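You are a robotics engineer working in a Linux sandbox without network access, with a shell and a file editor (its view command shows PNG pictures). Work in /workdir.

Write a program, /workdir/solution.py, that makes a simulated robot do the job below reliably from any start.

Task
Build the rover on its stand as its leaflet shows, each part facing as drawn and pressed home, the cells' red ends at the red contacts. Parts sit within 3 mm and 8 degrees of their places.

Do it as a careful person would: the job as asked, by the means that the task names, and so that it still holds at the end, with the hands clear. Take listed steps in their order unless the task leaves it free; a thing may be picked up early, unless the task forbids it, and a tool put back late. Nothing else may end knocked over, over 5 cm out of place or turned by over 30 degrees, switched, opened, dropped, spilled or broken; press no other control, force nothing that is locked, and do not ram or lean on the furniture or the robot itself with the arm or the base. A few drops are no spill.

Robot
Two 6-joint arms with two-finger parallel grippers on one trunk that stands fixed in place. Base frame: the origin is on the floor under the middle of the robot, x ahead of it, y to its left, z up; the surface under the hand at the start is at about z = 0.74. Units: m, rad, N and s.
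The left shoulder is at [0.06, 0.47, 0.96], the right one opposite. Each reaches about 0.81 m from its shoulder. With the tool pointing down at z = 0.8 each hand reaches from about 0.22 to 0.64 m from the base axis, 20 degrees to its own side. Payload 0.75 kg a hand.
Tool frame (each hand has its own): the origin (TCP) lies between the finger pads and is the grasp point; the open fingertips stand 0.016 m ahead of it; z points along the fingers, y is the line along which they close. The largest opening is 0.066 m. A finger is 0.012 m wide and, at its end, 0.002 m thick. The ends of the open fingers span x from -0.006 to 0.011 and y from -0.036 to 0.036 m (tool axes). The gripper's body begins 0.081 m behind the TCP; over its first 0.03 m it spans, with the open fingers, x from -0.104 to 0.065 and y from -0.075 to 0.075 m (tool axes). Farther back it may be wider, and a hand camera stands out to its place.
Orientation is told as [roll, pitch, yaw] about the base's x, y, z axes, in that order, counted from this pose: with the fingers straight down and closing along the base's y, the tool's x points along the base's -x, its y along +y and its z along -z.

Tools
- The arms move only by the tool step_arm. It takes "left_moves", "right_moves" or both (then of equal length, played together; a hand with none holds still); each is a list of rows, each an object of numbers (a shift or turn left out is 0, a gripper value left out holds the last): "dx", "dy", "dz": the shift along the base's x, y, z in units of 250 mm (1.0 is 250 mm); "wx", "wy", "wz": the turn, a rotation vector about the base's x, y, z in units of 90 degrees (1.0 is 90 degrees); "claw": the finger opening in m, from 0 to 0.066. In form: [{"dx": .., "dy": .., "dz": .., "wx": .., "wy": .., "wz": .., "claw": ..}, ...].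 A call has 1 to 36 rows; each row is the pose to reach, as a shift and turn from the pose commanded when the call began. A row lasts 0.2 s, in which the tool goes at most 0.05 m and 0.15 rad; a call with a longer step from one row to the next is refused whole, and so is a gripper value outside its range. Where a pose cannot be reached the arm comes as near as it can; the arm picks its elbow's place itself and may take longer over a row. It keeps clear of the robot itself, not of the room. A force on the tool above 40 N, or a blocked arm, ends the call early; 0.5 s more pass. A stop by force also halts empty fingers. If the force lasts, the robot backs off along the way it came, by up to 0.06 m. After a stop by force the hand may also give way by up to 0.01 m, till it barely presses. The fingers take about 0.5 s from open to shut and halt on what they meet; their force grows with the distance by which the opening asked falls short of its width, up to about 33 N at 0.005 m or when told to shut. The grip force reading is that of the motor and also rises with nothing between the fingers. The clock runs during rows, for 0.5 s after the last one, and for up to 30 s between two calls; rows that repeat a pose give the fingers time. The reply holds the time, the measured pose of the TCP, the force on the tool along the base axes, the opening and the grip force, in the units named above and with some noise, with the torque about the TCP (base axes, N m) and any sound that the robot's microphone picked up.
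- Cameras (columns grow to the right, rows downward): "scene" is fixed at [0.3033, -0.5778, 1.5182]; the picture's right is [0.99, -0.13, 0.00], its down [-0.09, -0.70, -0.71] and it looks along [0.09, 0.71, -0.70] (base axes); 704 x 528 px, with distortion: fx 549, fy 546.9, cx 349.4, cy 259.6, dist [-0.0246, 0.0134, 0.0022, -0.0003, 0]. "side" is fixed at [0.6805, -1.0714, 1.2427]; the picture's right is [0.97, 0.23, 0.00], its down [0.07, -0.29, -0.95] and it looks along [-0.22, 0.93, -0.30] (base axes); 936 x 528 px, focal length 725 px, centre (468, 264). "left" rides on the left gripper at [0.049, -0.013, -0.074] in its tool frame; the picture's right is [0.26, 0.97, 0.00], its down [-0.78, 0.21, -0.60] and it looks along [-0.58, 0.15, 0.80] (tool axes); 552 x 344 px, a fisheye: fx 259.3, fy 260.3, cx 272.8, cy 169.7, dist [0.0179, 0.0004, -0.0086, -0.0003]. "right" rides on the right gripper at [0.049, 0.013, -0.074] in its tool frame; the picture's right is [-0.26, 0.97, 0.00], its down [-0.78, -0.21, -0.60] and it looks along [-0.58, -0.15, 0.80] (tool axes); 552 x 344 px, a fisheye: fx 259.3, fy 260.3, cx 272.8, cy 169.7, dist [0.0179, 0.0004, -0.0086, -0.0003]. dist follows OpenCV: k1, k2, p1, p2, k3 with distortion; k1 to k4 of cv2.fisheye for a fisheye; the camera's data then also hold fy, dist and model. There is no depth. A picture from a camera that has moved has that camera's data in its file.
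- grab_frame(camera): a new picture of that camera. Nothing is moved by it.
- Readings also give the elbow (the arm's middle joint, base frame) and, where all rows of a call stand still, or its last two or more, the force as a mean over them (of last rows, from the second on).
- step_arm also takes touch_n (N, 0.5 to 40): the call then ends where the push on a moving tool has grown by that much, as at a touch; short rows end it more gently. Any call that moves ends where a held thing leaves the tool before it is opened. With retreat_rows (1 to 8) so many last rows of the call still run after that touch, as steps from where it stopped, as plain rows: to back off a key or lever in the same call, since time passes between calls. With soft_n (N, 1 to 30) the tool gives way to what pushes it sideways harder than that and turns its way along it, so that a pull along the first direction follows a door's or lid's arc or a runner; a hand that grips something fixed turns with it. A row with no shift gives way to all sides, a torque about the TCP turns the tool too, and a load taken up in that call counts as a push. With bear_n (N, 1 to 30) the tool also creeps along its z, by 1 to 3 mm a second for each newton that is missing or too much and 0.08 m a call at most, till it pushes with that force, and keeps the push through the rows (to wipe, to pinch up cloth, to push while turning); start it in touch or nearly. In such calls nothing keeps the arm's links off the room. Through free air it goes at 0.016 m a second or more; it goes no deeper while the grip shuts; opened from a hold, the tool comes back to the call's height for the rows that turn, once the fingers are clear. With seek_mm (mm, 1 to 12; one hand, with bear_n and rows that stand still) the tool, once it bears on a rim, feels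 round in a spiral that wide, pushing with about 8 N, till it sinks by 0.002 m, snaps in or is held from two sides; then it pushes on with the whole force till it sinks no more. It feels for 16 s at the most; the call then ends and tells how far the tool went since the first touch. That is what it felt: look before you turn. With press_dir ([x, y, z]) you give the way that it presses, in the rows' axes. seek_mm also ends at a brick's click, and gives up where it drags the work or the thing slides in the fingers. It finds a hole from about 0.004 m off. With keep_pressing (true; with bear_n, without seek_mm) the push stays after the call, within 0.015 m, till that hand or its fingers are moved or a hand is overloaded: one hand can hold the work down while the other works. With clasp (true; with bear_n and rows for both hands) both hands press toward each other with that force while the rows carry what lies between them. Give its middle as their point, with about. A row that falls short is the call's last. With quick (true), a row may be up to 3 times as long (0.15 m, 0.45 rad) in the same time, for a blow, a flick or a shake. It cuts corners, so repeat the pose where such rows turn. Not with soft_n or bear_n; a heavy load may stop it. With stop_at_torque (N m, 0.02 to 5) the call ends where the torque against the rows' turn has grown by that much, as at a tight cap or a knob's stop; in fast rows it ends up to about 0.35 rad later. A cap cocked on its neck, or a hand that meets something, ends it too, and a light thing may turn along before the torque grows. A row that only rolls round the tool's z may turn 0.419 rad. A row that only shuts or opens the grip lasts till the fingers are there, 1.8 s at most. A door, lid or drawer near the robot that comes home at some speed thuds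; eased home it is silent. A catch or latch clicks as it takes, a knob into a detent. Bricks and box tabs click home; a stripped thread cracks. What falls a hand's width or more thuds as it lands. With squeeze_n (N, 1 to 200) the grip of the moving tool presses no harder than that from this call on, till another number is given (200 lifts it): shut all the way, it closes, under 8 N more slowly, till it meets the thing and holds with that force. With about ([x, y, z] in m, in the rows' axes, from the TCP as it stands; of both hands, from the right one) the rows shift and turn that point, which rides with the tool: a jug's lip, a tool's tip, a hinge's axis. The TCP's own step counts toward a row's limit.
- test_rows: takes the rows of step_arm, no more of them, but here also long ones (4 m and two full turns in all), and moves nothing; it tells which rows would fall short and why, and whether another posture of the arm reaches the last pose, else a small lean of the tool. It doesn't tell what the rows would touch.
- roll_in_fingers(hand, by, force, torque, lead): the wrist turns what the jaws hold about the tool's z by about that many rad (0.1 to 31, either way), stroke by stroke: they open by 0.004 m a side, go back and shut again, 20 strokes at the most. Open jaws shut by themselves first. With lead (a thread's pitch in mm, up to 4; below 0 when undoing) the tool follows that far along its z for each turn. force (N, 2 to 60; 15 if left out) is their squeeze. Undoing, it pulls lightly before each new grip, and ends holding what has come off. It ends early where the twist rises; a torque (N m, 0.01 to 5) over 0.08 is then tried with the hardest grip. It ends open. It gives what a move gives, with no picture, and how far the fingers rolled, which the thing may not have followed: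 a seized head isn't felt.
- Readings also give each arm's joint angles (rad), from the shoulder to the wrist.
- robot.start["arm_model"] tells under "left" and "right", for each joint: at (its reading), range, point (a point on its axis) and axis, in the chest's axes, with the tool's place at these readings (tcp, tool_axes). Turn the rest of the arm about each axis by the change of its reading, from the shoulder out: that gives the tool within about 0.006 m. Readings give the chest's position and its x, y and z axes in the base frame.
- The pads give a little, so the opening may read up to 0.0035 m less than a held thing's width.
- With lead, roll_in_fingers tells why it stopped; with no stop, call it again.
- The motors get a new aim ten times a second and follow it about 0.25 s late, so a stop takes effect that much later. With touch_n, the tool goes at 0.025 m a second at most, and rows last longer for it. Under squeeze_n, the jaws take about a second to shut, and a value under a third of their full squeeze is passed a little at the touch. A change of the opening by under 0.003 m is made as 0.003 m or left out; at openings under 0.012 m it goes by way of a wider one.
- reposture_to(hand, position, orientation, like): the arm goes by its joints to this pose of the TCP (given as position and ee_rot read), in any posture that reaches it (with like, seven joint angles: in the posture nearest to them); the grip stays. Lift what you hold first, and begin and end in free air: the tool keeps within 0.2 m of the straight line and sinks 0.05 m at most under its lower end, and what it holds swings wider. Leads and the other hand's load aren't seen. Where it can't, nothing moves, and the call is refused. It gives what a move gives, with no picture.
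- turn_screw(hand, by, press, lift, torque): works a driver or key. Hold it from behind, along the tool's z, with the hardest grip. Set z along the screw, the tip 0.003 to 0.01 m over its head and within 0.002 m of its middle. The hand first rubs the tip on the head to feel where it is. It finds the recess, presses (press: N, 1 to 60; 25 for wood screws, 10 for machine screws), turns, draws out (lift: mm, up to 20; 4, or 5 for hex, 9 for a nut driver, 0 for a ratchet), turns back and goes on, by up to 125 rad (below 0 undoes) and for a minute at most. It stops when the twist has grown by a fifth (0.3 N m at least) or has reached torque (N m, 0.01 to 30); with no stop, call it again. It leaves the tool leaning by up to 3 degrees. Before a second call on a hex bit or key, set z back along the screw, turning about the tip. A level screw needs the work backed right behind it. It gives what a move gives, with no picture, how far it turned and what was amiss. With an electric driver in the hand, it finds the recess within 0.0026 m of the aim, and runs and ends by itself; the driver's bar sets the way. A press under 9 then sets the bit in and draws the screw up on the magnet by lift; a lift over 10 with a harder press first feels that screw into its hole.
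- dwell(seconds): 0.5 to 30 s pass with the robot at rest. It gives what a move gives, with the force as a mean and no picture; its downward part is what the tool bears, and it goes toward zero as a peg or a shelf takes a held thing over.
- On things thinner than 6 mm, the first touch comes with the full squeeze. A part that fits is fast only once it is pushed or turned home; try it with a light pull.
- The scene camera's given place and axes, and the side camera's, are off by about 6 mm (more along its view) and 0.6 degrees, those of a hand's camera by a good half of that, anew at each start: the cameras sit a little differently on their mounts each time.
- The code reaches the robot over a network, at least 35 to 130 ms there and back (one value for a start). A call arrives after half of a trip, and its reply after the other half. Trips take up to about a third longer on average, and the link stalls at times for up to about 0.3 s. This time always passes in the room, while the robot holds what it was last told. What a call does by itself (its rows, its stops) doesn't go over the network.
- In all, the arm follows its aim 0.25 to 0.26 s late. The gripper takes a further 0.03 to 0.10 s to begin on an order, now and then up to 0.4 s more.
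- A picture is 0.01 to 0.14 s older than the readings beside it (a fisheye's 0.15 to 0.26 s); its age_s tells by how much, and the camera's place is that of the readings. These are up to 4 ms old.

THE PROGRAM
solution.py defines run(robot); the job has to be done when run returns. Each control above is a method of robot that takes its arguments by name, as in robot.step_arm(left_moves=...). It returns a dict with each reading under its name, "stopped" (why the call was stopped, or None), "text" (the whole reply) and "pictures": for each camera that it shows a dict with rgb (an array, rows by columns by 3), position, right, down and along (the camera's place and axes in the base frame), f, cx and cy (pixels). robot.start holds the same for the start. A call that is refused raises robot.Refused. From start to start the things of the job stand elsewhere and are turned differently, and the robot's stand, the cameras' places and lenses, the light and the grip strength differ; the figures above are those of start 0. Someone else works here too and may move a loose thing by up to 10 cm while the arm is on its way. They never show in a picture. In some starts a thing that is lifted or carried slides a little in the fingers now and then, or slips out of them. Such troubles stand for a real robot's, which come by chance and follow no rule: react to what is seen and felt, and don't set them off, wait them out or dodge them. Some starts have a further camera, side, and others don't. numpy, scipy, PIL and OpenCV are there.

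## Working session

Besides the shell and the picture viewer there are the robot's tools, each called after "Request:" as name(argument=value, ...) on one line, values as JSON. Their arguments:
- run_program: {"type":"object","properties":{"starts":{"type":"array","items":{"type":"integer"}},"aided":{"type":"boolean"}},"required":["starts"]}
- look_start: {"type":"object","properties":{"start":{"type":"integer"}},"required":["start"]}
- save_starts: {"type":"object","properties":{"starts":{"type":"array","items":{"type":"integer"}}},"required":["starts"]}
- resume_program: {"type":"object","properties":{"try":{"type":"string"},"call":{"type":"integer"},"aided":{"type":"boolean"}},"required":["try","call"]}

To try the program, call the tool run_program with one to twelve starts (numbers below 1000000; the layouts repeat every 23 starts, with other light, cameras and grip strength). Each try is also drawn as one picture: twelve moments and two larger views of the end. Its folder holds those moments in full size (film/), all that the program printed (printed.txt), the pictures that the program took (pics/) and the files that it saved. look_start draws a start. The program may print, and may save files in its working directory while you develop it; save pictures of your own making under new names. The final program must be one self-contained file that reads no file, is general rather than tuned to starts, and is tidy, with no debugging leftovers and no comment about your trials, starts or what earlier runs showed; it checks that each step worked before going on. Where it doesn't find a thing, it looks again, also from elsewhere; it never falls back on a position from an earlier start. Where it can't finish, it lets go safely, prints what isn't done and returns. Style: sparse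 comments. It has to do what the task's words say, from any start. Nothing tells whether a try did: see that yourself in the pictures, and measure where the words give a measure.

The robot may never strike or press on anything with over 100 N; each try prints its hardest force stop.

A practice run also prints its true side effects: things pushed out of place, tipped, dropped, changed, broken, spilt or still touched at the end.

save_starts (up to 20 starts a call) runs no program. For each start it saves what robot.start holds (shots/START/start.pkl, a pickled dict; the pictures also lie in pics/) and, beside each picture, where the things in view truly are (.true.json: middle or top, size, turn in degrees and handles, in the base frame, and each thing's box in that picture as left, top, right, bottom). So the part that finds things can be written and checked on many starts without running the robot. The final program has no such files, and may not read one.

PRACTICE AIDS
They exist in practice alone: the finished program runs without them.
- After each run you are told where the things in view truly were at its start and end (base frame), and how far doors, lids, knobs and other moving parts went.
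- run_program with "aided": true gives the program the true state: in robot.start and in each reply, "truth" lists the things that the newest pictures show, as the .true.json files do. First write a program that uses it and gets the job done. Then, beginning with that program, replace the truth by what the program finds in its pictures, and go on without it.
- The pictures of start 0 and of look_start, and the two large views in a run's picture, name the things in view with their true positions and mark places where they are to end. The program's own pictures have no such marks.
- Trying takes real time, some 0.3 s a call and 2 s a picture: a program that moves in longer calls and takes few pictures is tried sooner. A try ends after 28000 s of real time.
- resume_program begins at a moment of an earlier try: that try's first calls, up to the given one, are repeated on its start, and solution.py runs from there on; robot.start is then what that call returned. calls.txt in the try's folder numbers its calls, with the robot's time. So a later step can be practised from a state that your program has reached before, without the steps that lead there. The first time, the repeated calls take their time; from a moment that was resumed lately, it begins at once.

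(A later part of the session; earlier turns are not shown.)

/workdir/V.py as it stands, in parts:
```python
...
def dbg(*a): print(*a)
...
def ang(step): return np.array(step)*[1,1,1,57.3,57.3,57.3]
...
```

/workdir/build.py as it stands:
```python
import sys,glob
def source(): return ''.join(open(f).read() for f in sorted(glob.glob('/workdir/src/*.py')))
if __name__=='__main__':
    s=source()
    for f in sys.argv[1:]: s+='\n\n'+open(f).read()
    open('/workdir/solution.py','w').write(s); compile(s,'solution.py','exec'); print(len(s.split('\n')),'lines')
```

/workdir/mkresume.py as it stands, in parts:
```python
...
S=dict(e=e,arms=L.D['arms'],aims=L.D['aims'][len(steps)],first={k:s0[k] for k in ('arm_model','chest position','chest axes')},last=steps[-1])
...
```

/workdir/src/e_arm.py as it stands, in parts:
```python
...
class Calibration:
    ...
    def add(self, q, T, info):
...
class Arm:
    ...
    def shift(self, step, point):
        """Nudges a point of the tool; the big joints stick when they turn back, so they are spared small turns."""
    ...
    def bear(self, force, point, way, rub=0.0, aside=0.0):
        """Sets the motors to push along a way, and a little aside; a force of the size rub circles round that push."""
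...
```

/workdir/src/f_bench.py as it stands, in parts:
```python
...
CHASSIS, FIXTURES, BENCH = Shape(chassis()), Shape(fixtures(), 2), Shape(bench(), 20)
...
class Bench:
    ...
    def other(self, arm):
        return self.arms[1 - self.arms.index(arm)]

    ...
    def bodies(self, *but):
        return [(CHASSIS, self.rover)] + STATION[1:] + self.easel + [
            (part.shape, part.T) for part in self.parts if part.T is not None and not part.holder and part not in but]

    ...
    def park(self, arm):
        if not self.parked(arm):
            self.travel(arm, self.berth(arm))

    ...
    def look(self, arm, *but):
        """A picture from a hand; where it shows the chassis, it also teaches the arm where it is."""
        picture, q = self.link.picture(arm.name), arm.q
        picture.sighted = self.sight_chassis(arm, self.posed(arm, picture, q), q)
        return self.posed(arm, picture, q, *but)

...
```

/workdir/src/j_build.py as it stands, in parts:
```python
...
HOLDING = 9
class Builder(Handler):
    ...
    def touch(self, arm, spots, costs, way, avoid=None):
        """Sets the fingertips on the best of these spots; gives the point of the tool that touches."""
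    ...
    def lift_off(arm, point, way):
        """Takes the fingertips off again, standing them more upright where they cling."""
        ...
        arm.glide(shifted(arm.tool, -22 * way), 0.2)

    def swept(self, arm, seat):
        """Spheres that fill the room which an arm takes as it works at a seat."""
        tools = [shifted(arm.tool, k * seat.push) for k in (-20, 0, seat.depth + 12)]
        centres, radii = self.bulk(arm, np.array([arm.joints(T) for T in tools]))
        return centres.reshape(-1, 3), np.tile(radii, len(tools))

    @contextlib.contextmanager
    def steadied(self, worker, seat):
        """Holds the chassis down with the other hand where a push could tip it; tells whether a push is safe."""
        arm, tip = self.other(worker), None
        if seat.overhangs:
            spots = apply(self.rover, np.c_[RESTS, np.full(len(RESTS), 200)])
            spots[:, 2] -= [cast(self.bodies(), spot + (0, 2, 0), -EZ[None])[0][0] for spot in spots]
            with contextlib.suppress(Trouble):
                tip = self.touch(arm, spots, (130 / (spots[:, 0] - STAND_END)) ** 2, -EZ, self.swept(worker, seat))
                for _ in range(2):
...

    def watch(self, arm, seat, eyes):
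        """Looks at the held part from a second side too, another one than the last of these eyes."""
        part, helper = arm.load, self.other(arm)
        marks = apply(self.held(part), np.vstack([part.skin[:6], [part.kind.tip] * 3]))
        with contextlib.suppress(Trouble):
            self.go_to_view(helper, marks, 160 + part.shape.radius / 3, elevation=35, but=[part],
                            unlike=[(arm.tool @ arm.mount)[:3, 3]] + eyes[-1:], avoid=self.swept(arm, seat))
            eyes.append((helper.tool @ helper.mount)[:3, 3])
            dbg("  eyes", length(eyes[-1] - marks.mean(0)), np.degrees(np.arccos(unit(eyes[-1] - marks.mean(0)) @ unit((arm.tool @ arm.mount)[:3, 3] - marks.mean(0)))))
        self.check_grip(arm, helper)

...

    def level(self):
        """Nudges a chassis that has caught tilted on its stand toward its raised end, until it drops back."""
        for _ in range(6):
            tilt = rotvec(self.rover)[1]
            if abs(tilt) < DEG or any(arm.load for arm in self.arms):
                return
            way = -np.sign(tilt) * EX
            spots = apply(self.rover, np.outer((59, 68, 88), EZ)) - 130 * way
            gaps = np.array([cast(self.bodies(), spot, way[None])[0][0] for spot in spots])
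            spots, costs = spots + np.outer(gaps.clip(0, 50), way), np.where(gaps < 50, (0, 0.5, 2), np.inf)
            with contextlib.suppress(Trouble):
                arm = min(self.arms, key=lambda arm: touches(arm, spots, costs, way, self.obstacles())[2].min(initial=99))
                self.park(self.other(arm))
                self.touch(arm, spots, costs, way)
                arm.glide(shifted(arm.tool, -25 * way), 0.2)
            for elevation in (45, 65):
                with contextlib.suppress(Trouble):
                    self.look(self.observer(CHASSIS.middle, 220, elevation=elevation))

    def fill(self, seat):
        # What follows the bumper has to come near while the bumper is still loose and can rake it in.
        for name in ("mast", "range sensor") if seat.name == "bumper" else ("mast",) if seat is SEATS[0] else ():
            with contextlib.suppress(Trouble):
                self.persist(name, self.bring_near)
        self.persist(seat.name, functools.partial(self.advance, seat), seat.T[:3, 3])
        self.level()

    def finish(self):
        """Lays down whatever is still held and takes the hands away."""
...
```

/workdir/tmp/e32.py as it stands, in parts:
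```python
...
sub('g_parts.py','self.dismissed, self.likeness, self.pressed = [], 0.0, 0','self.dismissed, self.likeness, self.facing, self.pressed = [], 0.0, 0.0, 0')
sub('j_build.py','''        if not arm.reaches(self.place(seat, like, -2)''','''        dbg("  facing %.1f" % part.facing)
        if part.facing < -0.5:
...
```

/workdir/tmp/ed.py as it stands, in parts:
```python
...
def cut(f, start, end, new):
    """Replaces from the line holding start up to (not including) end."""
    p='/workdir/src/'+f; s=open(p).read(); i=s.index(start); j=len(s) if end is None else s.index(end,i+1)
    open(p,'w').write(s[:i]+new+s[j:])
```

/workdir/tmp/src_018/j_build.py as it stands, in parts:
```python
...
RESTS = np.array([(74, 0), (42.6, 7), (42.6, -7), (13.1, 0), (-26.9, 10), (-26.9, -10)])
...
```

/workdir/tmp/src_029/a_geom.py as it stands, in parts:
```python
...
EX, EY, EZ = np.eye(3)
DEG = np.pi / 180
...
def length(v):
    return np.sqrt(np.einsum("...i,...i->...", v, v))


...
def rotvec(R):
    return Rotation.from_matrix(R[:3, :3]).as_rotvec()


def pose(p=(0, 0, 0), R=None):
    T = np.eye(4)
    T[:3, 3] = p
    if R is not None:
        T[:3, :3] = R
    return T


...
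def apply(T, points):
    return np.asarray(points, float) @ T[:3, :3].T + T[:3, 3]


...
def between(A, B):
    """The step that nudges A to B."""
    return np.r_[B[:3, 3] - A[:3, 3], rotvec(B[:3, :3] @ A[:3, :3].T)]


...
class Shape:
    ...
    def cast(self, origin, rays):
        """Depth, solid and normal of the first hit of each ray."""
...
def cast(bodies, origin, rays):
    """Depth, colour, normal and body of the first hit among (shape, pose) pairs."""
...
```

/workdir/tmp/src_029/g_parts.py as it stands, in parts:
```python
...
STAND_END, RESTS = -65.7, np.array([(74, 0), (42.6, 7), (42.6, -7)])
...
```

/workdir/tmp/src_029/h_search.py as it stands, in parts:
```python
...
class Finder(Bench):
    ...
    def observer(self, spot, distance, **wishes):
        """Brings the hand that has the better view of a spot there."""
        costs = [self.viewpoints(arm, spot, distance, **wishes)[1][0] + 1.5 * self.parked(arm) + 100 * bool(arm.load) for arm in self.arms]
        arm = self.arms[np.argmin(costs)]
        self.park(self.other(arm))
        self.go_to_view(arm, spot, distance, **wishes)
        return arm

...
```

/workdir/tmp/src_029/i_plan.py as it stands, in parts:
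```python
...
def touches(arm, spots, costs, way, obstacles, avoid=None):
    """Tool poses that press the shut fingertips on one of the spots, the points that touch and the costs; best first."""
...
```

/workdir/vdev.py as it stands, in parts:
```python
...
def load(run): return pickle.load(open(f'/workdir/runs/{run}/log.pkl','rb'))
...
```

```bash
cd /workdir; grep -c . runs/029_start148/sight.txt; awk '{print $1,$2,$3}' runs/029_start148/sight.txt | head -45 | tr '\n' ';'
cat > tmp/exp.py <<'E'
def experiment(b):
    for a in b.arms:
        c = a.calibration; S = c.sightings[:11]; c.sightings = list(S[:-1]); c.add(*S[-1]); c.add(*c.sightings.pop())
    b.rover = pose()
    b.look(b.arms[0]); b.look(b.arms[1])
    dbg("rover", ang(between(pose(), b.rover)))
    b.level()
    dbg("rover", ang(between(pose(), b.rover)))
    b.finish()
E
OMP_NUM_THREADS=1 python mkresume.py 029_start148 122 tmp/exp.py; sed -n 115,126p runs/029_start148/calls.txt | cut -c1-200
```

```text
407
20 p4 left;20 p4 left;20 p4 left;20 p4 left;37 p8 right;37 p8 right;37 p8 right;37 p8 right;48 p9 left;56 p12 left;59 p13 left;68 p15 right;70 p16 right;103 p18 left;107 p19 left;111 p20 left;122 p21 left;126 p22 left;132 p23 right;132 p24 left;146 p25 left;146 p26 left;146 p27 right;153 p28 left;156 p29 left;161 p30 left;173 p31 left;176 p32 left;182 p33 right;182 p34 left;185 p35 right;185 p36 left;202 p37 left;202 p38 left;202 p39 right;210 p40 right;214 p41 right;220 p42 right;231 p43 right;239 p44 right;249 p45 right;252 p46 right;261 p47 right;272 p48 right;277 p49 right;283808
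115 196.4 s step_arm
116 197.4 s step_arm
117 198.8 s step_arm
118 200.1 s step_arm
119 201.9 s step_arm
120 202.0 s grab_frame
121 202.5 s grab_frame
122 202.7 s grab_frame
123 207.2 s step_arm
124 209.8 s step_arm
125 209.9 s grab_frame
126 213.6 s step_arm
```

```bash
cd /workdir; sed -i 's/\[:11\]/[:10]/' tmp/exp.py; OMP_NUM_THREADS=1 python mkresume.py 029_start148 122 tmp/exp.py
```

```text
283808
```

Request:
resume_program(try="029_start148", call=122)

```text
start 148: the program ran to its end; ended at 242 s after 28 calls; force stops 0; side effects: none; picture: runs/030_start148/film.png
truly, at the start (base frame, m): rover wheel middle [0.555, 0.289, 0.771], turned 0.0 degrees; rover wheel middle [0.555, 0.243, 0.771], turned 0.0 degrees; rover wheel middle [0.555, 0.197, 0.771], turned 0.0 degrees; rover wheel middle [0.555, 0.151, 0.771], turned 0.0 degrees; rover cell middle [0.347, 0.14, 0.753], turned -90.0 degrees; rover cell middle [0.387, 0.14, 0.753], turned -90.0 degrees; rover computer middle [0.299, 0.243, 0.748], turned -178.0 degrees; rover heat sink middle [0.281, 0.07, 0.748], turned 160.0 degrees; motor board middle [0.313, 0.012, 0.752], turned 93.0 degrees; rover fuse middle [0.366, -0.158, 0.743], turned -120.0 degrees; rover lamp middle [0.51, -0.254, 0.752], turned -108.0 degrees; rover lamp middle [0.616, -0.097, 0.752], turned -162.0 degrees; laser scanner middle [0.636, -0.227, 0.758], turned 161.0 degrees; camera mast middle [0.677, -0.42, 0.749], turned -126.0 degrees; range sensor middle [0.366, -0.364, 0.747], turned -98.0 degrees; rover bumper middle [0.329, -0.183, 0.75], turned -172.0 degrees
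truly, at the end (base frame, m): rover wheel middle [0.555, 0.289, 0.771], turned 0.0 degrees; rover wheel middle [0.555, 0.243, 0.771], turned 0.0 degrees; rover wheel middle [0.555, 0.197, 0.771], turned 0.0 degrees; rover wheel middle [0.555, 0.151, 0.771], turned 0.0 degrees; rover cell middle [0.456, -0.02, 0.81], turned -90.0 degrees; rover cell middle [0.489, -0.02, 0.809], turned -90.0 degrees; rover computer middle [0.299, 0.243, 0.748], turned -178.0 degrees; rover heat sink middle [0.281, 0.07, 0.748], turned 160.0 degrees; motor board middle [0.313, 0.012, 0.752], turned 93.0 degrees; rover fuse middle [0.366, -0.158, 0.743], turned -120.0 degrees; rover lamp middle [0.51, -0.254, 0.752], turned -108.0 degrees; rover lamp middle [0.616, -0.097, 0.752], turned -162.0 degrees; laser scanner middle [0.636, -0.227, 0.758], turned 161.0 degrees; camera mast middle [0.677, -0.42, 0.749], turned -126.0 degrees; range sensor middle [0.366, -0.364, 0.747], turned -98.0 degrees; rover bumper middle [0.329, -0.183, 0.75], turned -172.0 degrees
t 242 cpu 11 pics 14 calls 28 seated 2 [] rss 165
```

```bash
cd /workdir; cat runs/030_start148/dbg.txt; cat runs/030_start148/sight.txt; cat runs/030_start148/steps.txt
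```

```text
 203 c1 p0   jolt? 89 n 504 503 [-2.  -0.1  2.9  0.1  3.4  0. ]
 203 c2 p1   jolt? 88 n 231 295 [-1.9 -0.   2.7 -0.2  2.9 -0.1]
 203 c2 p1 slid [-1.9 -0.   2.7 -0.2  2.9 -0.1]
 203 c2 p1 rover [-1.9 -0.   2.7 -0.2  2.9 -0.1]
 210 c5 p2   jolt? 19 n 471 461 [ 0.4 -0.1 -0.8  0.1 -1.3  0.6]
 238 c27 p13 rover [-1.9 -0.   2.7 -0.2  2.9 -0.1]
 203 p0 left doubt 3.0 jolted 0 step [-2.1 -1.   3.8 -0.   3.5  0. ] n 504 w 0.48
 203 p1 right doubt 1.3 jolted 0 step [-0.2 -0.7  0.7 -0.3  0.1  0.1] n 295 w 0.41
 210 p2 left doubt 2.7 jolted 0 step [ 0.5 -0.8 -0.4 -0.1 -0.9  0.5] n 471 w 0.55
 214 p3 left doubt 2.4 jolted 0 step [ 0.4 -2.1  0.7 -0.6 -0.4 -0.2] n 461 w 0.53
 216 p4 left doubt 2.2 jolted 0 step [ 1.2 -1.1  2.2 -0.6 -0.7  0.3] n 491 w 0.53
 219 p5 left doubt 1.4 jolted 0 step [ 0.1 -0.5  0.3 -0.3 -0.2 -0. ] n 459 w 0.53
 221 p6 left doubt 1.4 jolted 0 step [ 1.1 -0.9  0.9 -0.5 -0.5  0.3] n 497 w 0.54
 223 p7 left doubt 1.2 jolted 0 step [ 0.2  0.7 -0.1 -0.  -0.1 -0. ] n 461 w 0.54
 226 p8 left doubt 1.2 jolted 0 step [ 0.3 -0.3  0.1 -0.3 -0.3  0.1] n 491 w 0.54
 228 p9 left doubt 1.2 jolted 0 step [ 0.2 -0.3  0.1 -0.2 -0.1 -0. ] n 458 w 0.53
 230 p10 left doubt 1.1 jolted 0 step [ 0.1 -0.3  0.4 -0.3 -0.2  0.1] n 485 w 0.54
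 233 p11 left doubt 1.1 jolted 0 step [ 0.3 -0.7  0.2 -0.2 -0.1 -0.1] n 457 w 0.53
 235 p12 left doubt 1.1 jolted 0 step [-0.2 -0.2 -0.  -0.2 -0.1  0.1] n 479 w 0.54
 238 p13 left doubt 1.1 jolted 0 step [-0.2 -0.7  0.2 -0.2  0.   0.1] n 464 w 0.53cat: runs/030_start148/steps.txt: No such file or directory
```

View /workdir/runs/030_start148/film.png

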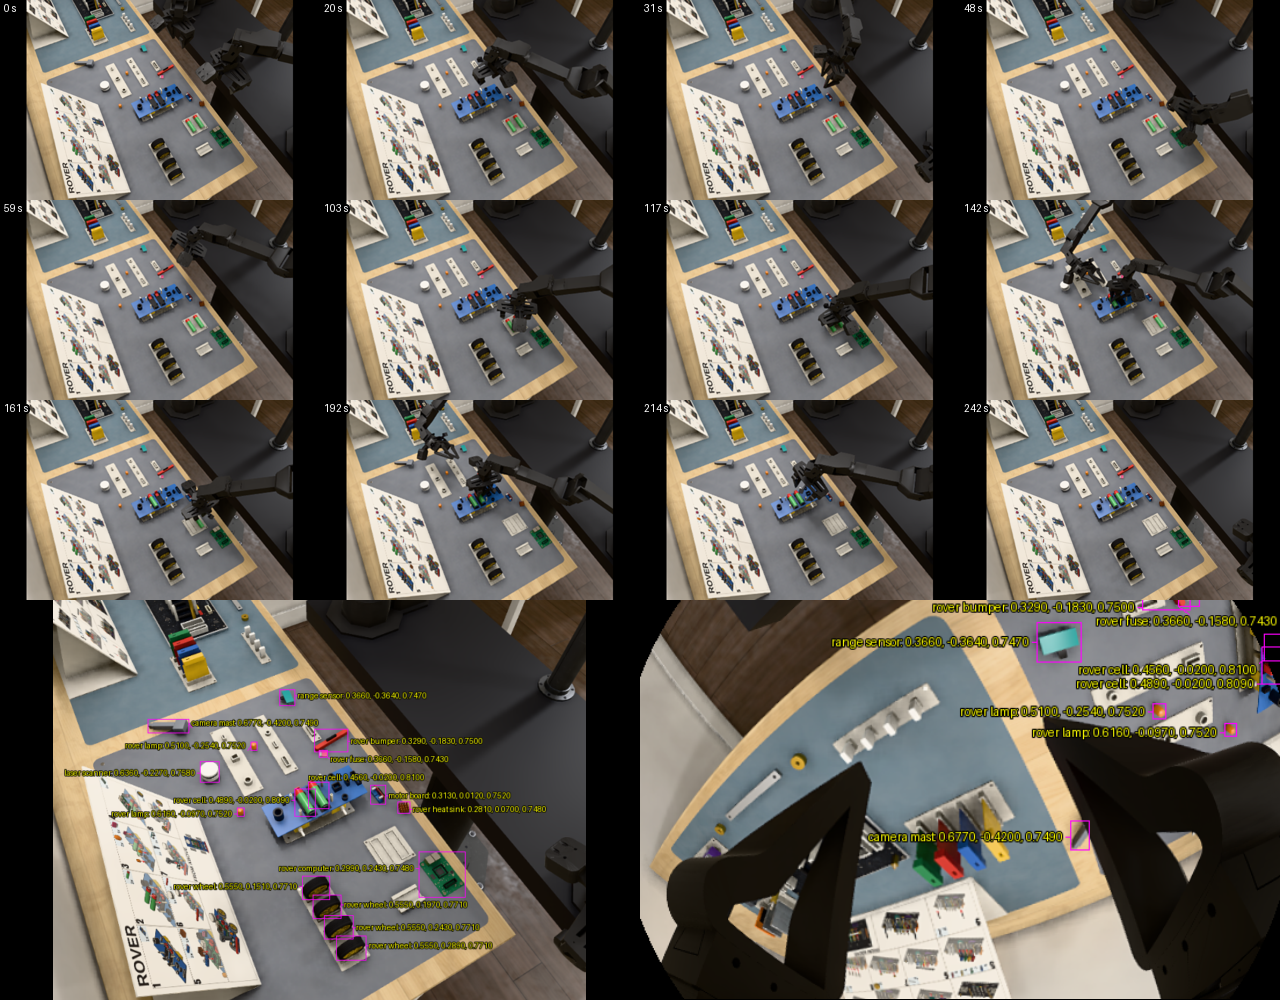

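```bash
cd /workdir; sed -n 1,178p src/c_models.py; sed -n 1,54p src/i_plan.py; grep -n "RESTS\|STAND_END" src/g_parts.py
```

```text
# ---------------------------------------------------------------- shapes
# The world's origin is on the mat under the middle of the chassis. A part's origin is the
# middle of the end that goes in first, and its axes are the world's once it is in place.

def both(*values):
    return itertools.product(*[(-v, v) for v in values])


def chassis():
    deck = 54.6
    solids = [box("blue", (0, 0), (110.0, 41.37), (51.80, deck), corner=2.0),
              box("black", (-55.55, 0), (9.00, 7.55), (deck, 68.45), 1.70),
              box("black", (-81.40, 0), (3.80, 7.50), (deck, 69.40), 1.40),
              box("black", (-104.25, 0), (5.30, 17.65), (deck, 63.05), 2.45),
              box("black", (63.60, -28.80), (3.55, 9.80), (deck, 63.41), 2.30),
              rod("black", (86.60, 0), [(10.65, deck), (10.65, 77.50)], 7.30)]
    for side in (-1, 1):
        solids.append(rod("black", (-58.55, side * 30.75), [(6.80, deck), (6.80, 63.40)], 4.60))
        for x in (-30.70, 44.90):
            solids += [rod("white", (x, side * 21.90), [(2.90, deck), (2.90, 81.50)]),
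                       rod("white", (x, side * 21.90), [(1.44, 81.50), (1.44, 85.40), (0.5, 87.40)])]
        for x in (-38.75, 52.90):
            solids.append(box("yellow", (x, side * 29.0), (17.60, 10.60), (30.00, 51.80)))
        for x in (-44.50, 59.00):
            solids += [rod("white", (x, 40.70), [(4.80, side * 39.6), (4.80, side * 46.70)], axis="y"),
                       rod("white", (x, 40.70), [(2.60, side * 46.70), (2.60, side * 57.90), (1.2, side * 60.60)], axis="y")]
    for x in (-9.80, 24.00):
        solids += [box("black", (x, 0), (12.35, 36.60), (deck, 56.50)),
                   box("black", (x, 34.80), (5.95, 1.90), (56.50, 72.30)),
                   box("red", (x, -34.80), (5.95, 1.90), (56.50, 72.30)),
                   box("red", (x, -24.80), (6.00, 7.00), (56.50, 56.8))]
        solids += [box("black", (x + a, b), (1.30, 2.91), (56.50, 66.30)) for a, b in both(11.00, 19.85)]
    return solids


def fixtures():
    plates = [((7.3, 0), (88, 41.2)), ((-97.5, 159.5), (42, 42)), ((92.1, 239.3), (32, 95)), ((102.1, -224.2), (25, 110)),
              ((-2.7, -224.2), (18, 100)), ((-102.6, -214.2), (13, 35)), ((-67.5, 274.6), (30, 19.5))]
    pockets = [((102.1, -224.2), (9.3, 7.8), 16.7), ((102.1, -296.2), (4.3, 8.1), 15.7), ((-2.7, -156.2), (5.9, 16), 12.8),
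               ((-2.7, -216.2), (4.1, 10.4), 11.7), ((-102.6, -214.2), (5.9, 18.3), 12.8)]
    pockets += [((x, 159.8), (12.5, 35.8), 10) for x in (-115.7, -75.7)]
    pockets += [((92.2, 171 + 46 * k), (26.5, 13.4), 14) for k in range(4)]
    solids = [box("white", at, half, (0, 4)) for at, half in plates]
    solids += [box("white", at, half, (4, top), 2.9) for at, half, top in pockets]
    solids += [rod("white", (-2.7, y), [(7.0, 4), (7.0, 12.9)], 3.8) for y in (-258.1, -298.1)]
    solids += [box("white", (-67.5, y), (30, 4), (4, 10)) for y in (259.1, 289.5)]
    return solids + [rod("white", (102.1, -146.2), [(9.8, 4), (9.8, 16.8)], 6.3), box("white", (7.3, 0), (73, 14), (4, 51))]


def bench():
    return [box("mat", (112.5, 0), (304.5, 393.5), (-1.0, 0), corner=20.0),
            box("slate", (112.5, -846), (304.5, 393.5), (-1.0, 0), corner=20.0),
            box("wood", (150, -400), (367, 833), (-30, -1.0))]


def next_station():
    return [box("blind", (150, -730), (367, 230), (0, 120)), box("blind", (360, -750), (160, 220), (120, 280))]


def back_wall():
    return [box("paper", (540, 0), (10, 1500), (-700, 900))]


def leaflet():
    return [box("paper", (0, 0), (1.5, 213.5), (0, 299.0))]


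def leaflet_foot():
    return [box("paper", (95.5, 0), (95.5, 213.5), (0, 2.0))]


def cell():
    return [rod("red", (0, 9.0), [(9.0, -32.5), (9.0, -20.00)], axis="y"),
            rod("lime", (0, 9.0), [(9.0, -20.00), (9.0, 32.5)], axis="y")]


def lamp():
    return [rod("silver", (0, 0), [(3.5, 0), (3.5, 8.0)]),
            rod("orange", (0, 0), [(7.0, 8.0), (7.0, 19.0), (5.6, 22.8), (0.5, 24.0)])]


def fuse():
    return [box("silver", (0, 0), (0.8, 7.3), (0, 7.0)),
            box("pink", (0, 0), (2.5, 9.5), (7.0, 20.0))]


def computer():
    solids = [box("green", (0, 0), (44.0, 28.0), (0, 1.6), corner=2.5),
              box("black", (6.0, 0), (12.2, 12.2), (1.6, 6.2), 1.8),
              box("black", (6.0, 0), (7.5, 7.5), (1.6, 2.4)),
              box("black", (-27.0, 0), (4.6, 14.7), (1.6, 9.6), 1.8)]
    solids += [box("silver", (35.5, y), (8.4, 7.2), (1.6, 16.6)) for y in (-8.0, 8.0)]
    return solids + [rod("silver", at, [(3.2, 1.6), (3.2, 1.7)], 1.6) for at in both(38.0, 22.0)]


def motor_board():
    solids = [box("black", (0, 0), (2.2, 12.5), (0, 7.5)),
              box("red", (0, 0), (12.0, 20.0), (7.5, 9.1)),
              box("black", (6.0, 0), (3.5, 5.5), (9.1, 9.9))]
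    for side in (-1, 1):
        solids += [box("blue", (-7.0, side * 10.0), (4.3, 9.0), (9.1, 18.7)),
                   rod("silver", (7.0, side * 14.0), [(3.4, 9.1), (3.4, 19.0)])]
    return solids


def heat_sink():
    pins = (-8.7, -2.9, 2.9, 8.7)
    return [box("copper", (0, 0), (10.0, 10.0), (0, 5.0))] + [
        box("copper", (x, y), (1.3, 1.3), (5.0, 16.0)) for x in pins for y in pins]


def scanner():
    return [rod("black", (0, 0), [(6.0, 0), (6.0, 12.0)]),
            rod("white", (0, 0), [(21.0, 12.0), (21.0, 21.8)]),
            rod("black", (0, 0), [(19.3, 21.8), (19.3, 28.8)]),
            rod("white", (0, 0), [(21.0, 28.8), (21.0, 33.8), (19.1, 36.0)])]


def bumper():
    return [box("black", (0, 0), (2.6, 15.0), (0, 8.0)),
            box("red", (0, 0), (6.0, 50.0), (8.0, 20.0), corner=3.0)]


def mast():
    return [box("grey", (0, 0), (6.0, 4.5), (0, 12.0)),
            box("grey", (0, 0), (7.8, 6.9), (12.0, 74.5)),
            box("grey", (0, 0), (8.9, 16.9), (74.5, 101.8)),
            rod("black", (0, 87.8), [(7.5, -18.0), (7.5, -8.9)], axis="x")]


def range_sensor():
    return [box("black", (0, 0), (1.2, 5.0), (0, 11.0)),
            box("teal", (0, 0), (1.2, 22.5), (11.0, 32.0))] + [
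        rod("silver", (y, 21.8), [(8.0, -13.6), (8.0, -1.2)], axis="x") for y in (-13.0, 13.0)]


def wheel():
    return [rod("black", (0, 0), [(26.2, -9.7), (27.7, -8.0), (27.7, 8.0), (26.2, 9.7)], 21.1, axis="y"),
            rod("yellow", (0, 0), [(21.1, -8.9), (21.1, 8.9)], 5.9, axis="y"),
            rod("yellow", (0, 0), [(5.9, -10.0), (5.9, 10.0)], 3.9, axis="y")]


def fingers(gap, colour):
    blade = [(x, y, 16) for x in (-3.05, 6.7) for y in (-0.05, 2.15)] + [(17.7, 6.2, -36), (17.7, 25, -36), (-19, 25, -36)]
    blade += [(-28.5, 7.3, -57), (-28.5, 27.1, -57), (18.2, 7.3, -57), (18.2, 27.1, -57)]
    boss = loft([(circle(9.6), y) for y in (7.5, 26.6)], (16.8, -49.2), "y")
    root = loft([(rectangle(19.1, 9.5), z) for z in (-81, -57)], (-0.9, 17.5), "z")
    return [(colour, (np.array(points) + (0, gap / 2, 0)) * (1, side, 1), None, 0, "z")
            for side in (1, -1) for points in (blade, boss, root)]


def palm():
    return [box("blind", (0, 0), (22, 75), (-120, -81)), box("blind", (-32, 0), (72, 34), (-135, -82)),
            rod("blind", (0, 0), [(40, -200), (40, -135)])]


@functools.cache
def hand_spheres(side):
    """Centres, radii and, for the fingers, the side to which they open; far from the tips they leave more room."""
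    rows = []
    for h in (1.2, 3.5, 6.5, 10.3, 15, 21, 28.5, 38, 50, 65, 83):
        k = min(h, 58)
        r = 1.0 + 0.16 * k
        for x in np.linspace(-3.05 - 0.35 * k + r, 6.7 + 0.21 * k - r, 4 if h < 5 else 3):
            rows += [(x, s * (0.12 * k + r), 16 - h, r + 0.05 * h, s) for s in (-1, 1)]
    rows += [(17, s * 17, -49, 15, s) for s in (-1, 1)]
    rows += [(0, y, -99, 27, 0) for y in (-56, -28, 0, 28, 56)]
    rows += [(0, 0, -130, 44, 0), (0, 0, -165, 44, 0), (0, 0, -200, 50, 0), (-45, 0, -112, 27, 0),
             (-80, -8, -104, 34, 0), (-80, 8, -104, 34, 0), (52, 13 * side, -86, 23, 0), (35, 13 * side, -110, 23, 0)]
    rows = np.array(rows)
    return rows[:, :3], rows[:, 3], rows[:, 4]


def hand_at(Ts, gap, side=0):
    """Spheres that fill a hand at each tool pose."""
    centres, radii, opening = hand_spheres(side)
    local = centres + (np.minimum(gap, 66.0)[..., None] * opening / 2)[..., None] * EY
    return local @ np.swapaxes(Ts[..., :3, :3], -1, -2) + Ts[..., None, :3, 3], radii


# ---------------------------------------------------------------- planning

HANDOVER, RELAY, DETOUR, SKEW = 6.0, 5.0, 25.0, 0.14
SKEWS = [(0, 0)], [(15, 0), (-15, 0), (0, 12), (0, -12)], [(24, 0), (-24, 0), (0, 18), (0, -18)]
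OPEN, RELEASE, STANDOFF, STROKE_GAP, PLATE = 9.0, 4.0, 35.0, 9.0, 4.5
BACK = pose((0, 0, -STANDOFF))


def hardship(arm, Ts, widths, opening, obstacles, also=(), slack=0.0, leeway=0.0):
    """How awkward and how tight each tool pose is; inf where it, or it shifted in these ways, can't be taken.

    The hand may seem to overlap things by slack for nothing, and by leeway more at a price."""
    shape = Ts.shape[:-2]
    Ts, widths = Ts.reshape(-1, 4, 4), np.broadcast_to(widths, shape).ravel()
    index = np.flatnonzero(Ts[:, 2, 3] - 110 * Ts[:, 2, 2] > 25)
    cost, q = np.full(len(Ts), np.inf), np.zeros((len(Ts), 6))
    q[index], cost[index] = arm.strain(Ts[index])
    for shift in also:
        index = np.flatnonzero(np.isfinite(cost))
        cost[index] += 0.2 * arm.strain(poses(Ts[index, :3, 3] + shift, Ts[index, :3, :3]))[1]
    for T in arm.shunned:
        cost += 3 * np.exp(-(length(Ts[:, :3, 3] - T[:3, 3]) / 25) ** 2 - 2 * ((Ts[:, :3, :3] - T[:3, :3]) ** 2).sum((1, 2)))
    room = np.full(len(Ts), 5.0)
    for extra in (None, *{opening, 0}):
        index = np.flatnonzero(np.isfinite(cost) & (room > -leeway))
        for k in np.array_split(index, len(index) // 3000 + 1):
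            spheres = arm.limb(q[k]) if extra is None else hand_at(Ts[k], widths[k] + extra, arm.side)
            room[k] = np.minimum(room[k], clearance(obstacles, *spheres, 5) + slack)
    return (cost + tightness(room + leeway) + 4 * np.maximum(0.2 - room, 0)).reshape(shape)


def skewed(Ts, skew):
    """Tool poses turned about their pads, by angles about the vertical and about the level line across the jaws."""
    R = about(2, np.full(Ts.shape[:-2], skew[0] * DEG))
    if skew[1]:
        across = unit(np.cross(Ts[..., :3, 1], EZ)).reshape(-1, 3)
        R = R @ Rotation.from_rotvec(across * skew[1] * DEG).as_matrix().reshape(R.shape)
    R = R @ Ts[..., :3, :3]
    return poses(Ts[..., :3, :3] @ PAD + Ts[..., :3, 3] - R @ PAD, R)


def misfit(body, Ts, widths, opening):
    """What it costs that skewed fingers close beside a body rather than on it; inf where they don't go round it."""
    miss = 0
    for side in (-1, 1):
        pads = (Ts[:, :3, :3] @ (PAD + np.outer(side * (widths / 2 - 1), EY))[..., None])[..., 0] + Ts[:, :3, 3]
        miss = np.maximum(miss, clearance(body, pads[:, None], np.zeros(1), 10))
    free = clearance(body, *hand_at(Ts, widths + opening), 3) > 0.5
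    return np.where(free & (miss < 4), (miss / 2) ** 2, np.inf)


def touches(arm, spots, costs, way, obstacles, avoid=None):
184:STAND_END, RESTS = -65.7, np.array([(74, 0), (42.6, 7), (42.6, -7)])
192:        self.overhangs = at[0] < STAND_END
```

```bash
cd /workdir/tmp; cp ../src/j_build.py j_build_before_level.py; python - <<'E'
from ed import *
cut('j_build.py','    @contextlib.contextmanager\n    def steadied','    def watch(','''    def hold_down(self, arm, avoid=None):
        """Rests the fingertips firmly on the rover; gives the point of the tool that touches."""
        spots = apply(self.rover, np.c_[RESTS, np.full(len(RESTS), 200)])
        spots[:, 2] -= [cast(self.bodies(), spot + (0, 2, 0), -EZ[None])[0][0] for spot in spots]
        tip = self.touch(arm, spots, (130 / (spots[:, 0] - STAND_END)) ** 2, -EZ, avoid)
        for _ in range(2):
            arm.bear(HOLDING, tip, -EZ)
        return tip

    @contextlib.contextmanager
    def steadied(self, worker, seat):
        """Holds the chassis down with the other hand where a push could tip it; tells whether a push is safe."""
        arm, tip = self.other(worker), None
        if seat.overhangs:
            with contextlib.suppress(Trouble):
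                tip = self.hold_down(arm, self.swept(worker, seat))
            dbg("hold" if tip is not None else "no hold")
        yield tip is not None or not seat.overhangs
        if tip is not None:
            self.lift_off(arm, tip, -EZ)

''')
cut('j_build.py','    def level(self):','    def fill(','''    def level(self):
        """Draws a chassis that has caught tilted on its stand toward its raised end, until it drops back."""
        for strokes in (2, 3, 4, 4):
            tilt, arm = rotvec(self.rover)[1], min(self.arms, key=lambda arm: length(arm.chain.shoulder))
            if abs(tilt) < DEG or any(hand.load for hand in self.arms):
                return
            with contextlib.suppress(Trouble):
                self.park(self.other(arm))
                tip = self.hold_down(arm)
                for _ in range(strokes):
                    arm.shift(np.r_[-4 * np.sign(tilt) * EX, 0, 0, 0], tip)
                    dbg("  draw", apply(arm.tool, tip), arm.force)
                self.lift_off(arm, tip, -EZ)
            for elevation in (45, 65):
                with contextlib.suppress(Trouble):
                    self.look(self.observer(CHASSIS.middle, 220, elevation=elevation))

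''')
E
cd ..; sed -n '/def hold_down/,/def line_up/p' src/j_build.py | head -50; OMP_NUM_THREADS=1 python mkresume.py 029_start148 122 tmp/exp.py
```

```text
    def hold_down(self, arm, avoid=None):
        """Rests the fingertips firmly on the rover; gives the point of the tool that touches."""
        spots = apply(self.rover, np.c_[RESTS, np.full(len(RESTS), 200)])
        spots[:, 2] -= [cast(self.bodies(), spot + (0, 2, 0), -EZ[None])[0][0] for spot in spots]
        tip = self.touch(arm, spots, (130 / (spots[:, 0] - STAND_END)) ** 2, -EZ, avoid)
        for _ in range(2):
            arm.bear(HOLDING, tip, -EZ)
        return tip

    @contextlib.contextmanager
    def steadied(self, worker, seat):
        """Holds the chassis down with the other hand where a push could tip it; tells whether a push is safe."""
        arm, tip = self.other(worker), None
        if seat.overhangs:
            with contextlib.suppress(Trouble):
                tip = self.hold_down(arm, self.swept(worker, seat))
            dbg("hold" if tip is not None else "no hold")
        yield tip is not None or not seat.overhangs
        if tip is not None:
            self.lift_off(arm, tip, -EZ)

    def watch(self, arm, seat, eyes):
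        """Looks at the held part from a second side too, another one than the last of these eyes."""
        part, helper = arm.load, self.other(arm)
        marks = apply(self.held(part), np.vstack([part.skin[:6], [part.kind.tip] * 3]))
        with contextlib.suppress(Trouble):
            self.go_to_view(helper, marks, 160 + part.shape.radius / 3, elevation=35, but=[part],
                            unlike=[(arm.tool @ arm.mount)[:3, 3]] + eyes[-1:], avoid=self.swept(arm, seat))
            eyes.append((helper.tool @ helper.mount)[:3, 3])
            dbg("  eyes", length(eyes[-1] - marks.mean(0)), np.degrees(np.arccos(unit(eyes[-1] - marks.mean(0)) @ unit((arm.tool @ arm.mount)[:3, 3] - marks.mean(0)))))
        self.check_grip(arm, helper)

    def line_up(self, arm, seat, like, eyes):
283780
```

Request:
resume_program(try="029_start148", call=122)

```text
start 148: the program ran to its end; ended at 258 s after 39 calls; force stops 0; side effects: none; picture: runs/031_start148/film.png
truly, at the start (base frame, m): rover wheel middle [0.555, 0.289, 0.771], turned 0.0 degrees; rover wheel middle [0.555, 0.243, 0.771], turned 0.0 degrees; rover wheel middle [0.555, 0.197, 0.771], turned 0.0 degrees; rover wheel middle [0.555, 0.151, 0.771], turned 0.0 degrees; rover cell middle [0.347, 0.14, 0.753], turned -90.0 degrees; rover cell middle [0.387, 0.14, 0.753], turned -90.0 degrees; rover computer middle [0.299, 0.243, 0.748], turned -178.0 degrees; rover heat sink middle [0.281, 0.07, 0.748], turned 160.0 degrees; motor board middle [0.313, 0.012, 0.752], turned 93.0 degrees; rover fuse middle [0.366, -0.158, 0.743], turned -120.0 degrees; rover lamp middle [0.51, -0.254, 0.752], turned -108.0 degrees; rover lamp middle [0.616, -0.097, 0.752], turned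 -162.0 degrees; laser scanner middle [0.636, -0.227, 0.758], turned 161.0 degrees; camera mast middle [0.677, -0.42, 0.749], turned -126.0 degrees; range sensor middle [0.366, -0.364, 0.747], turned -98.0 degrees; rover bumper middle [0.329, -0.183, 0.75], turned -172.0 degrees
truly, at the end (base frame, m): rover wheel middle [0.555, 0.289, 0.771], turned 0.0 degrees; rover wheel middle [0.555, 0.243, 0.771], turned 0.0 degrees; rover wheel middle [0.555, 0.197, 0.771], turned 0.0 degrees; rover wheel middle [0.555, 0.151, 0.771], turned 0.0 degrees; rover cell middle [0.453, -0.02, 0.805], turned -90.0 degrees; rover cell middle [0.486, -0.02, 0.806], turned -89.0 degrees; rover computer middle [0.299, 0.243, 0.748], turned -178.0 degrees; rover heat sink middle [0.281, 0.07, 0.748], turned 160.0 degrees; motor board middle [0.313, 0.012, 0.752], turned 93.0 degrees; rover fuse middle [0.366, -0.158, 0.743], turned -120.0 degrees; rover lamp middle [0.51, -0.254, 0.752], turned -108.0 degrees; rover lamp middle [0.616, -0.097, 0.752], turned -162.0 degrees; laser scanner middle [0.636, -0.227, 0.758], turned 161.0 degrees; camera mast middle [0.677, -0.42, 0.749], turned -126.0 degrees; range sensor middle [0.366, -0.364, 0.747], turned -98.0 degrees; rover bumper middle [0.329, -0.183, 0.75], turned -172.0 degrees
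t 258 cpu 5 pics 8 calls 39 seated 2 [] rss 164
```

```bash
cd /workdir; r=$(ls -d runs/031*); cat $r/dbg.txt; cat $r/sight.txt; cat $r/steps.txt
```

```text
 203 c1 p0   jolt? 88 n 498 497 [-2.  -0.1  2.9  0.1  3.4  0. ]
 203 c2 p1   jolt? 87 n 233 295 [-1.7 -0.   2.6 -0.2  2.8 -0.1]
 203 c2 p1 slid [-1.7 -0.   2.6 -0.2  2.8 -0.1]
 203 c2 p1 rover [-1.7 -0.   2.6 -0.2  2.8 -0.1]
 213 c5 p2 touch right [50.7  7.5 54.7] [ 0.3  0.3 -0.9] cost 1.8 gap 0.0
 222 c13 p2   draw [49.8  6.  54.7] [5.7 5.3 1.8]
 223 c14 p2   draw [47.8  3.8 54.7] [5.7 4.3 0.8]
 225 c15 p2   lift right 0 10.2 [ 1.7  1.5 -0.7]
 234 c22 p5 touch right [50.7  7.5 54.7] [ 0.3  0.3 -0.9] cost 1.8 gap 0.0
 244 c30 p5   draw [49.7  7.6 54.4] [5.2 4.4 1. ]
 245 c31 p5   draw [45.   8.1 53. ] [ 4.8  4.6 -1.3]
 246 c32 p5   draw [43.2  7.6 54.1] [ 7.6  5.4 -0.7]
 247 c33 p5   lift right 0 8.1 [ 0.1  0.4 -1.2]
 252 c36 p6   jolt? 117 n 295 343 [ 1.   0.2 -1.9 -0.1 -3.   0.2]
 252 c36 p6 slid [-0.7 -0.  -0.   0.   0.   0. ]
 254 c38 p7 rover [-0.7 -0.  -0.   0.   0.   0. ]
 203 p0 left doubt 3.0 jolted 0 step [-2.2 -1.3  3.8 -0.   3.5  0. ] n 498 w 0.48
 203 p1 right doubt 1.3 jolted 0 step [-0.1 -0.8  0.7 -0.3  0.1  0. ] n 295 w 0.41
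 213 p2 right doubt 2.2 jolted 0 step [ 0.   1.2  1.4  0.4  0.5 -0. ] n 396 w 0.57
 229 p3 right doubt 3.1 jolted 0 step [-2.1 -0.9  2.2 -0.1  0.5  0.3] n 374 w 0.41
 231 p4 right doubt 2.2 jolted 0 step [-0.2 -1.7  0.8 -0.1  0.   0.2] n 405 w 0.47
 234 p5 right doubt 1.2 jolted 0 step [-0.3  0.4  0.2  0.2  0.3  0.1] n 406 w 0.57
 252 p6 right doubt 1.4 jolted 0 step [-0.2  0.6  0.3 -0.2 -0.1  0.2] n 343 w 0.41
 254 p7 right doubt 1.4 jolted 0 step [ 0.8  0.5 -0.7 -0.  -0.2  0.1] n 396 w 0.47
 214 c6 right left 12.7 aside [0.4 0.  0. ] turn [ 0.1  0.  -0.2] push 0.0 F [1.2 0.4 0.2] lag [-1.6 17.1  7.1  2.4 -3.6  0.2]
 216 c7 right left 8.0 aside [ 0.4 -0.   0. ] turn [ 0.1  0.  -0.1] push 0.0 F [-0.5  0.7  0.9] lag [-2.1 16.2  6.3  2.8 -2.5  1.1]
 216 c8 right left 6.0 aside [0.1 0.3 0. ] turn [ 0.1 -0.  -0.1] push 0.0 F [0.3 0.  0.9] lag [-1.8 16.1  7.   2.8 -4.5  2.1]
 217 c9 right left 4.9 aside [-0.9 -0.2  0. ] turn [-0.2  0.1  0.1] push 1.9 F [-0.3 -0.7  2.8] lag [-0.9 16.4  8.7  1.6 -3.   0.5]
 218 c10 right left 4.9 aside [-0.9 -0.2  0. ] turn [-0.3  0.   0.1] push 3.5 F [-0.7 -0.7  4.4] lag [ 0.4 18.3 10.8 -1.2 -4.4  1.2]
 236 c23 right left 13.2 aside [-0.2  0.6  0. ] turn [ 0.1 -0.   0.1] push 0.0 F [-0.4 -0.5  1.6] lag [ 1.5 17.3  8.7  4.6 -5.7 -4.9]
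 237 c24 right left 8.8 aside [-0.1 -0.1  0. ] turn [-0.1  0.1 -0.1] push 0.0 F [1.3 0.5 0.3] lag [ 2.  17.5  5.9  1.  -0.6 -0.4]
 238 c25 right left 6.5 aside [ 0.1 -0.4  0. ] turn [-0.1  0.1 -0.2] push 0.0 F [-0.1  0.1  1. ] lag [ 2.  18.   6.  -3.6 -1.9  5.3]
 239 c26 right left 4.8 aside [-0.1 -0.6  0. ] turn [-0.3  0.1 -0.2] push 0.7 F [-1.5 -0.2  1.7] lag [ 2.2 19.5  3.  -6.9  2.9  9.6]
 240 c27 right left 4.7 aside [-0.2 -0.7  0. ] turn [-0.1  0.2  0.2] push 4.1 F [-1.7 -1.   5.1] lag [ 0.3 21.4  5.2 -0.6  1.3 -1. ]
```

```bash
cd /workdir/tmp; python - <<'E'
from ed import *
cut('j_build.py','    def level(self):','    def fill(','''    def level(self):
        """Draws a chassis that has caught tilted on its stand toward its raised end, until it drops back."""
        for _ in range(4):
            tilt, arm = rotvec(self.rover)[1], min(self.arms, key=lambda arm: length(arm.chain.shoulder))
            if abs(tilt) < DEG or any(hand.load for hand in self.arms):
                return
            with contextlib.suppress(Trouble):
                self.park(self.other(arm))
                tip, way = self.hold_down(arm), -np.sign(tilt) * EX
                begin = apply(arm.tool, tip)
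                for force in (3, 5, 7, 8, 9):
                    arm.bear(HOLDING, tip, -EZ, 0, force * way)
                    dbg("  draw", force, apply(arm.tool, tip), arm.force)
                    if (apply(arm.tool, tip) - begin) @ way > 4:
                        break
                self.lift_off(arm, tip, -EZ)
            for elevation in (45, 65):
                with contextlib.suppress(Trouble):
                    self.look(self.observer(CHASSIS.middle, 220, elevation=elevation))

''')
E
cd ..; OMP_NUM_THREADS=1 python mkresume.py 029_start148 122 tmp/exp.py
```

```text
283936
```

Request:
resume_program(try="029_start148", call=122)

```text
start 148: the program ran to its end; ended at 271 s after 47 calls; force stops 0; side effects: none; picture: runs/032_start148/film.png
truly, at the start (base frame, m): rover wheel middle [0.555, 0.289, 0.771], turned 0.0 degrees; rover wheel middle [0.555, 0.243, 0.771], turned 0.0 degrees; rover wheel middle [0.555, 0.197, 0.771], turned 0.0 degrees; rover wheel middle [0.555, 0.151, 0.771], turned 0.0 degrees; rover cell middle [0.347, 0.14, 0.753], turned -90.0 degrees; rover cell middle [0.387, 0.14, 0.753], turned -90.0 degrees; rover computer middle [0.299, 0.243, 0.748], turned -178.0 degrees; rover heat sink middle [0.281, 0.07, 0.748], turned 160.0 degrees; motor board middle [0.313, 0.012, 0.752], turned 93.0 degrees; rover fuse middle [0.366, -0.158, 0.743], turned -120.0 degrees; rover lamp middle [0.51, -0.254, 0.752], turned -108.0 degrees; rover lamp middle [0.616, -0.097, 0.752], turned -162.0 degrees; laser scanner middle [0.636, -0.227, 0.758], turned 161.0 degrees; camera mast middle [0.677, -0.42, 0.749], turned -126.0 degrees; range sensor middle [0.366, -0.364, 0.747], turned -98.0 degrees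; rover bumper middle [0.329, -0.183, 0.75], turned -172.0 degrees
truly, at the end (base frame, m): rover wheel middle [0.555, 0.289, 0.771], turned 0.0 degrees; rover wheel middle [0.555, 0.243, 0.771], turned 0.0 degrees; rover wheel middle [0.555, 0.197, 0.771], turned 0.0 degrees; rover wheel middle [0.555, 0.151, 0.771], turned 0.0 degrees; rover cell middle [0.453, -0.02, 0.805], turned -90.0 degrees; rover cell middle [0.486, -0.02, 0.806], turned -89.0 degrees; rover computer middle [0.299, 0.243, 0.748], turned -178.0 degrees; rover heat sink middle [0.281, 0.07, 0.748], turned 160.0 degrees; motor board middle [0.313, 0.012, 0.752], turned 93.0 degrees; rover fuse middle [0.366, -0.158, 0.743], turned -120.0 degrees; rover lamp middle [0.51, -0.254, 0.752], turned -108.0 degrees; rover lamp middle [0.616, -0.097, 0.752], turned -162.0 degrees; laser scanner middle [0.636, -0.227, 0.758], turned 161.0 degrees; camera mast middle [0.677, -0.42, 0.749], turned -126.0 degrees; range sensor middle [0.366, -0.364, 0.747], turned -98.0 degrees; rover bumper middle [0.329, -0.183, 0.75], turned -172.0 degrees
t 271 cpu 5 pics 8 calls 47 seated 2 [] rss 164
```

```bash
cd /workdir; r=$(ls -d runs/032*); cat $r/dbg.txt; cat $r/sight.txt; for r in 019_start25 019_start32 025_start78; do echo $r; python - <<E
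import pickle
D=pickle.load(open('runs/$r/log.pkl','rb')); print(D.keys(), D['pics'][5].keys(), len(D['pics']), len(D['calls']))
E
done
```

```text
 203 c1 p0   jolt? 88 n 497 497 [-2.  -0.1  2.9  0.1  3.4  0. ]
 203 c2 p1   jolt? 87 n 234 294 [-1.7 -0.   2.6 -0.2  2.8 -0.1]
 203 c2 p1 slid [-1.7 -0.   2.6 -0.2  2.8 -0.1]
 203 c2 p1 rover [-1.7 -0.   2.6 -0.2  2.8 -0.1]
 213 c5 p2 touch right [50.7  7.5 54.7] [ 0.3  0.3 -0.9] cost 1.8 gap 0.0
 222 c13 p2   draw 3 [52.3  7.7 54.7] [-1.  -4.8 10.8]
 224 c14 p2   draw 5 [51.4  7.3 55.2] [ 3.6 -1.5 10.7]
 225 c15 p2   draw 7 [49.3  7.3 53.7] [ 4.  -2.  11.2]
 227 c16 p2   draw 8 [49.2  7.  53.6] [ 6.6 -1.1 13.6]
 228 c17 p2   draw 9 [47.7  7.4 53.7] [ 7.7 -1.5  9.8]
 231 c19 p2   lift right 0 8.2 [ 0.7  1.1 -3. ]
 236 c22 p3   jolt? 57 n 337 338 [-1.5  0.1 -1.  -0.  -2.5  0.2]
 238 c24 p4   jolt? 35 n 381 399 [ 1.4 -0.2 -1.4  0.1 -2.2 -0.1]
 241 c26 p5   jolt? 188 n 299 397 [ 0.6  0.2 -3.4  0.  -2.7  0.4]
 241 c26 p5 slid [-1.1 -0.  -0.   0.   0.   0. ]
 241 c26 p5 touch right [50.7  7.5 54.7] [ 0.3  0.3 -0.9] cost 1.8 gap 0.0
 252 c35 p5   draw 3 [49.9  8.1 54.5] [ 2.1 -1.7  8.2]
 253 c36 p5   draw 5 [49.9  8.  54. ] [ 3.  -1.8 11. ]
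 255 c37 p5   draw 7 [49.6  7.7 54.1] [ 6.9 -0.7 12.8]
 256 c38 p5   draw 8 [49.   7.8 54.3] [ 7.6  0.2 10.4]
 257 c39 p5   draw 9 [48.8  7.8 54.3] [ 6.9 -1.5  9.6]
 260 c41 p5   lift right 0 7.5 [ 0.5  0.4 -2. ]
 265 c44 p6   jolt? 38 n 344 355 [ 1.9 -0.1  1.7 -0.1  1.1 -0.4]
 267 c46 p7   jolt? 16 n 387 393 [ 0.7  0.   2.  -0.   0.6 -0.3]
 267 c46 p7 rover [-1.1 -0.  -0.   0.   0.   0. ]
 203 p0 left doubt 3.0 jolted 0 step [-2.2 -1.2  3.8  0.   3.5  0. ] n 497 w 0.48
 203 p1 right doubt 1.3 jolted 0 step [-0.1 -0.8  0.7 -0.3  0.1  0. ] n 294 w 0.41
 213 p2 right doubt 2.2 jolted 0 step [0.  1.1 1.1 0.4 0.6 0. ] n 391 w 0.57
 236 p3 right doubt 3.1 jolted 0 step [-3.   0.4 -1.8 -0.  -1.6  0.8] n 337 w 0.39
 238 p4 right doubt 2.2 jolted 0 step [ 0.1 -1.4 -2.5 -0.3 -1.   0.3] n 381 w 0.45
 241 p5 right doubt 1.2 jolted 0 step [-0.   0.4 -1.  -0.1  0.1  0.3] n 397 w 0.55
 265 p6 right doubt 1.4 jolted 0 step [ 2.7 -0.1  2.  -0.   0.5 -0.7] n 344 w 0.40
 267 p7 right doubt 1.4 jolted 0 step [ 1.2  0.5  2.3  0.2  0.2 -0.5] n 387 w 0.46
019_start25
dict_keys(['aims', 'pics', 'matches', 'calls', 'arms']) dict_keys(['cam', 'data', 'jpg', 'truth', 'q', 'gap', 'tool', 'mount', 'scene', 'rover', 'easel', 'parts']) 360 1647
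019_start32
dict_keys(['aims', 'pics', 'matches', 'calls', 'arms']) dict_keys(['cam', 'data', 'jpg', 'truth', 'q', 'gap', 'tool', 'mount', 'scene', 'rover', 'easel', 'parts']) 350 1605
025_start78
dict_keys(['aims', 'pics', 'matches', 'calls', 'arms']) dict_keys(['cam', 'data', 'jpg', 'truth', 'q', 'gap', 'tool', 'mount', 'scene', 'rover', 'easel', 'parts']) 342 1443
```

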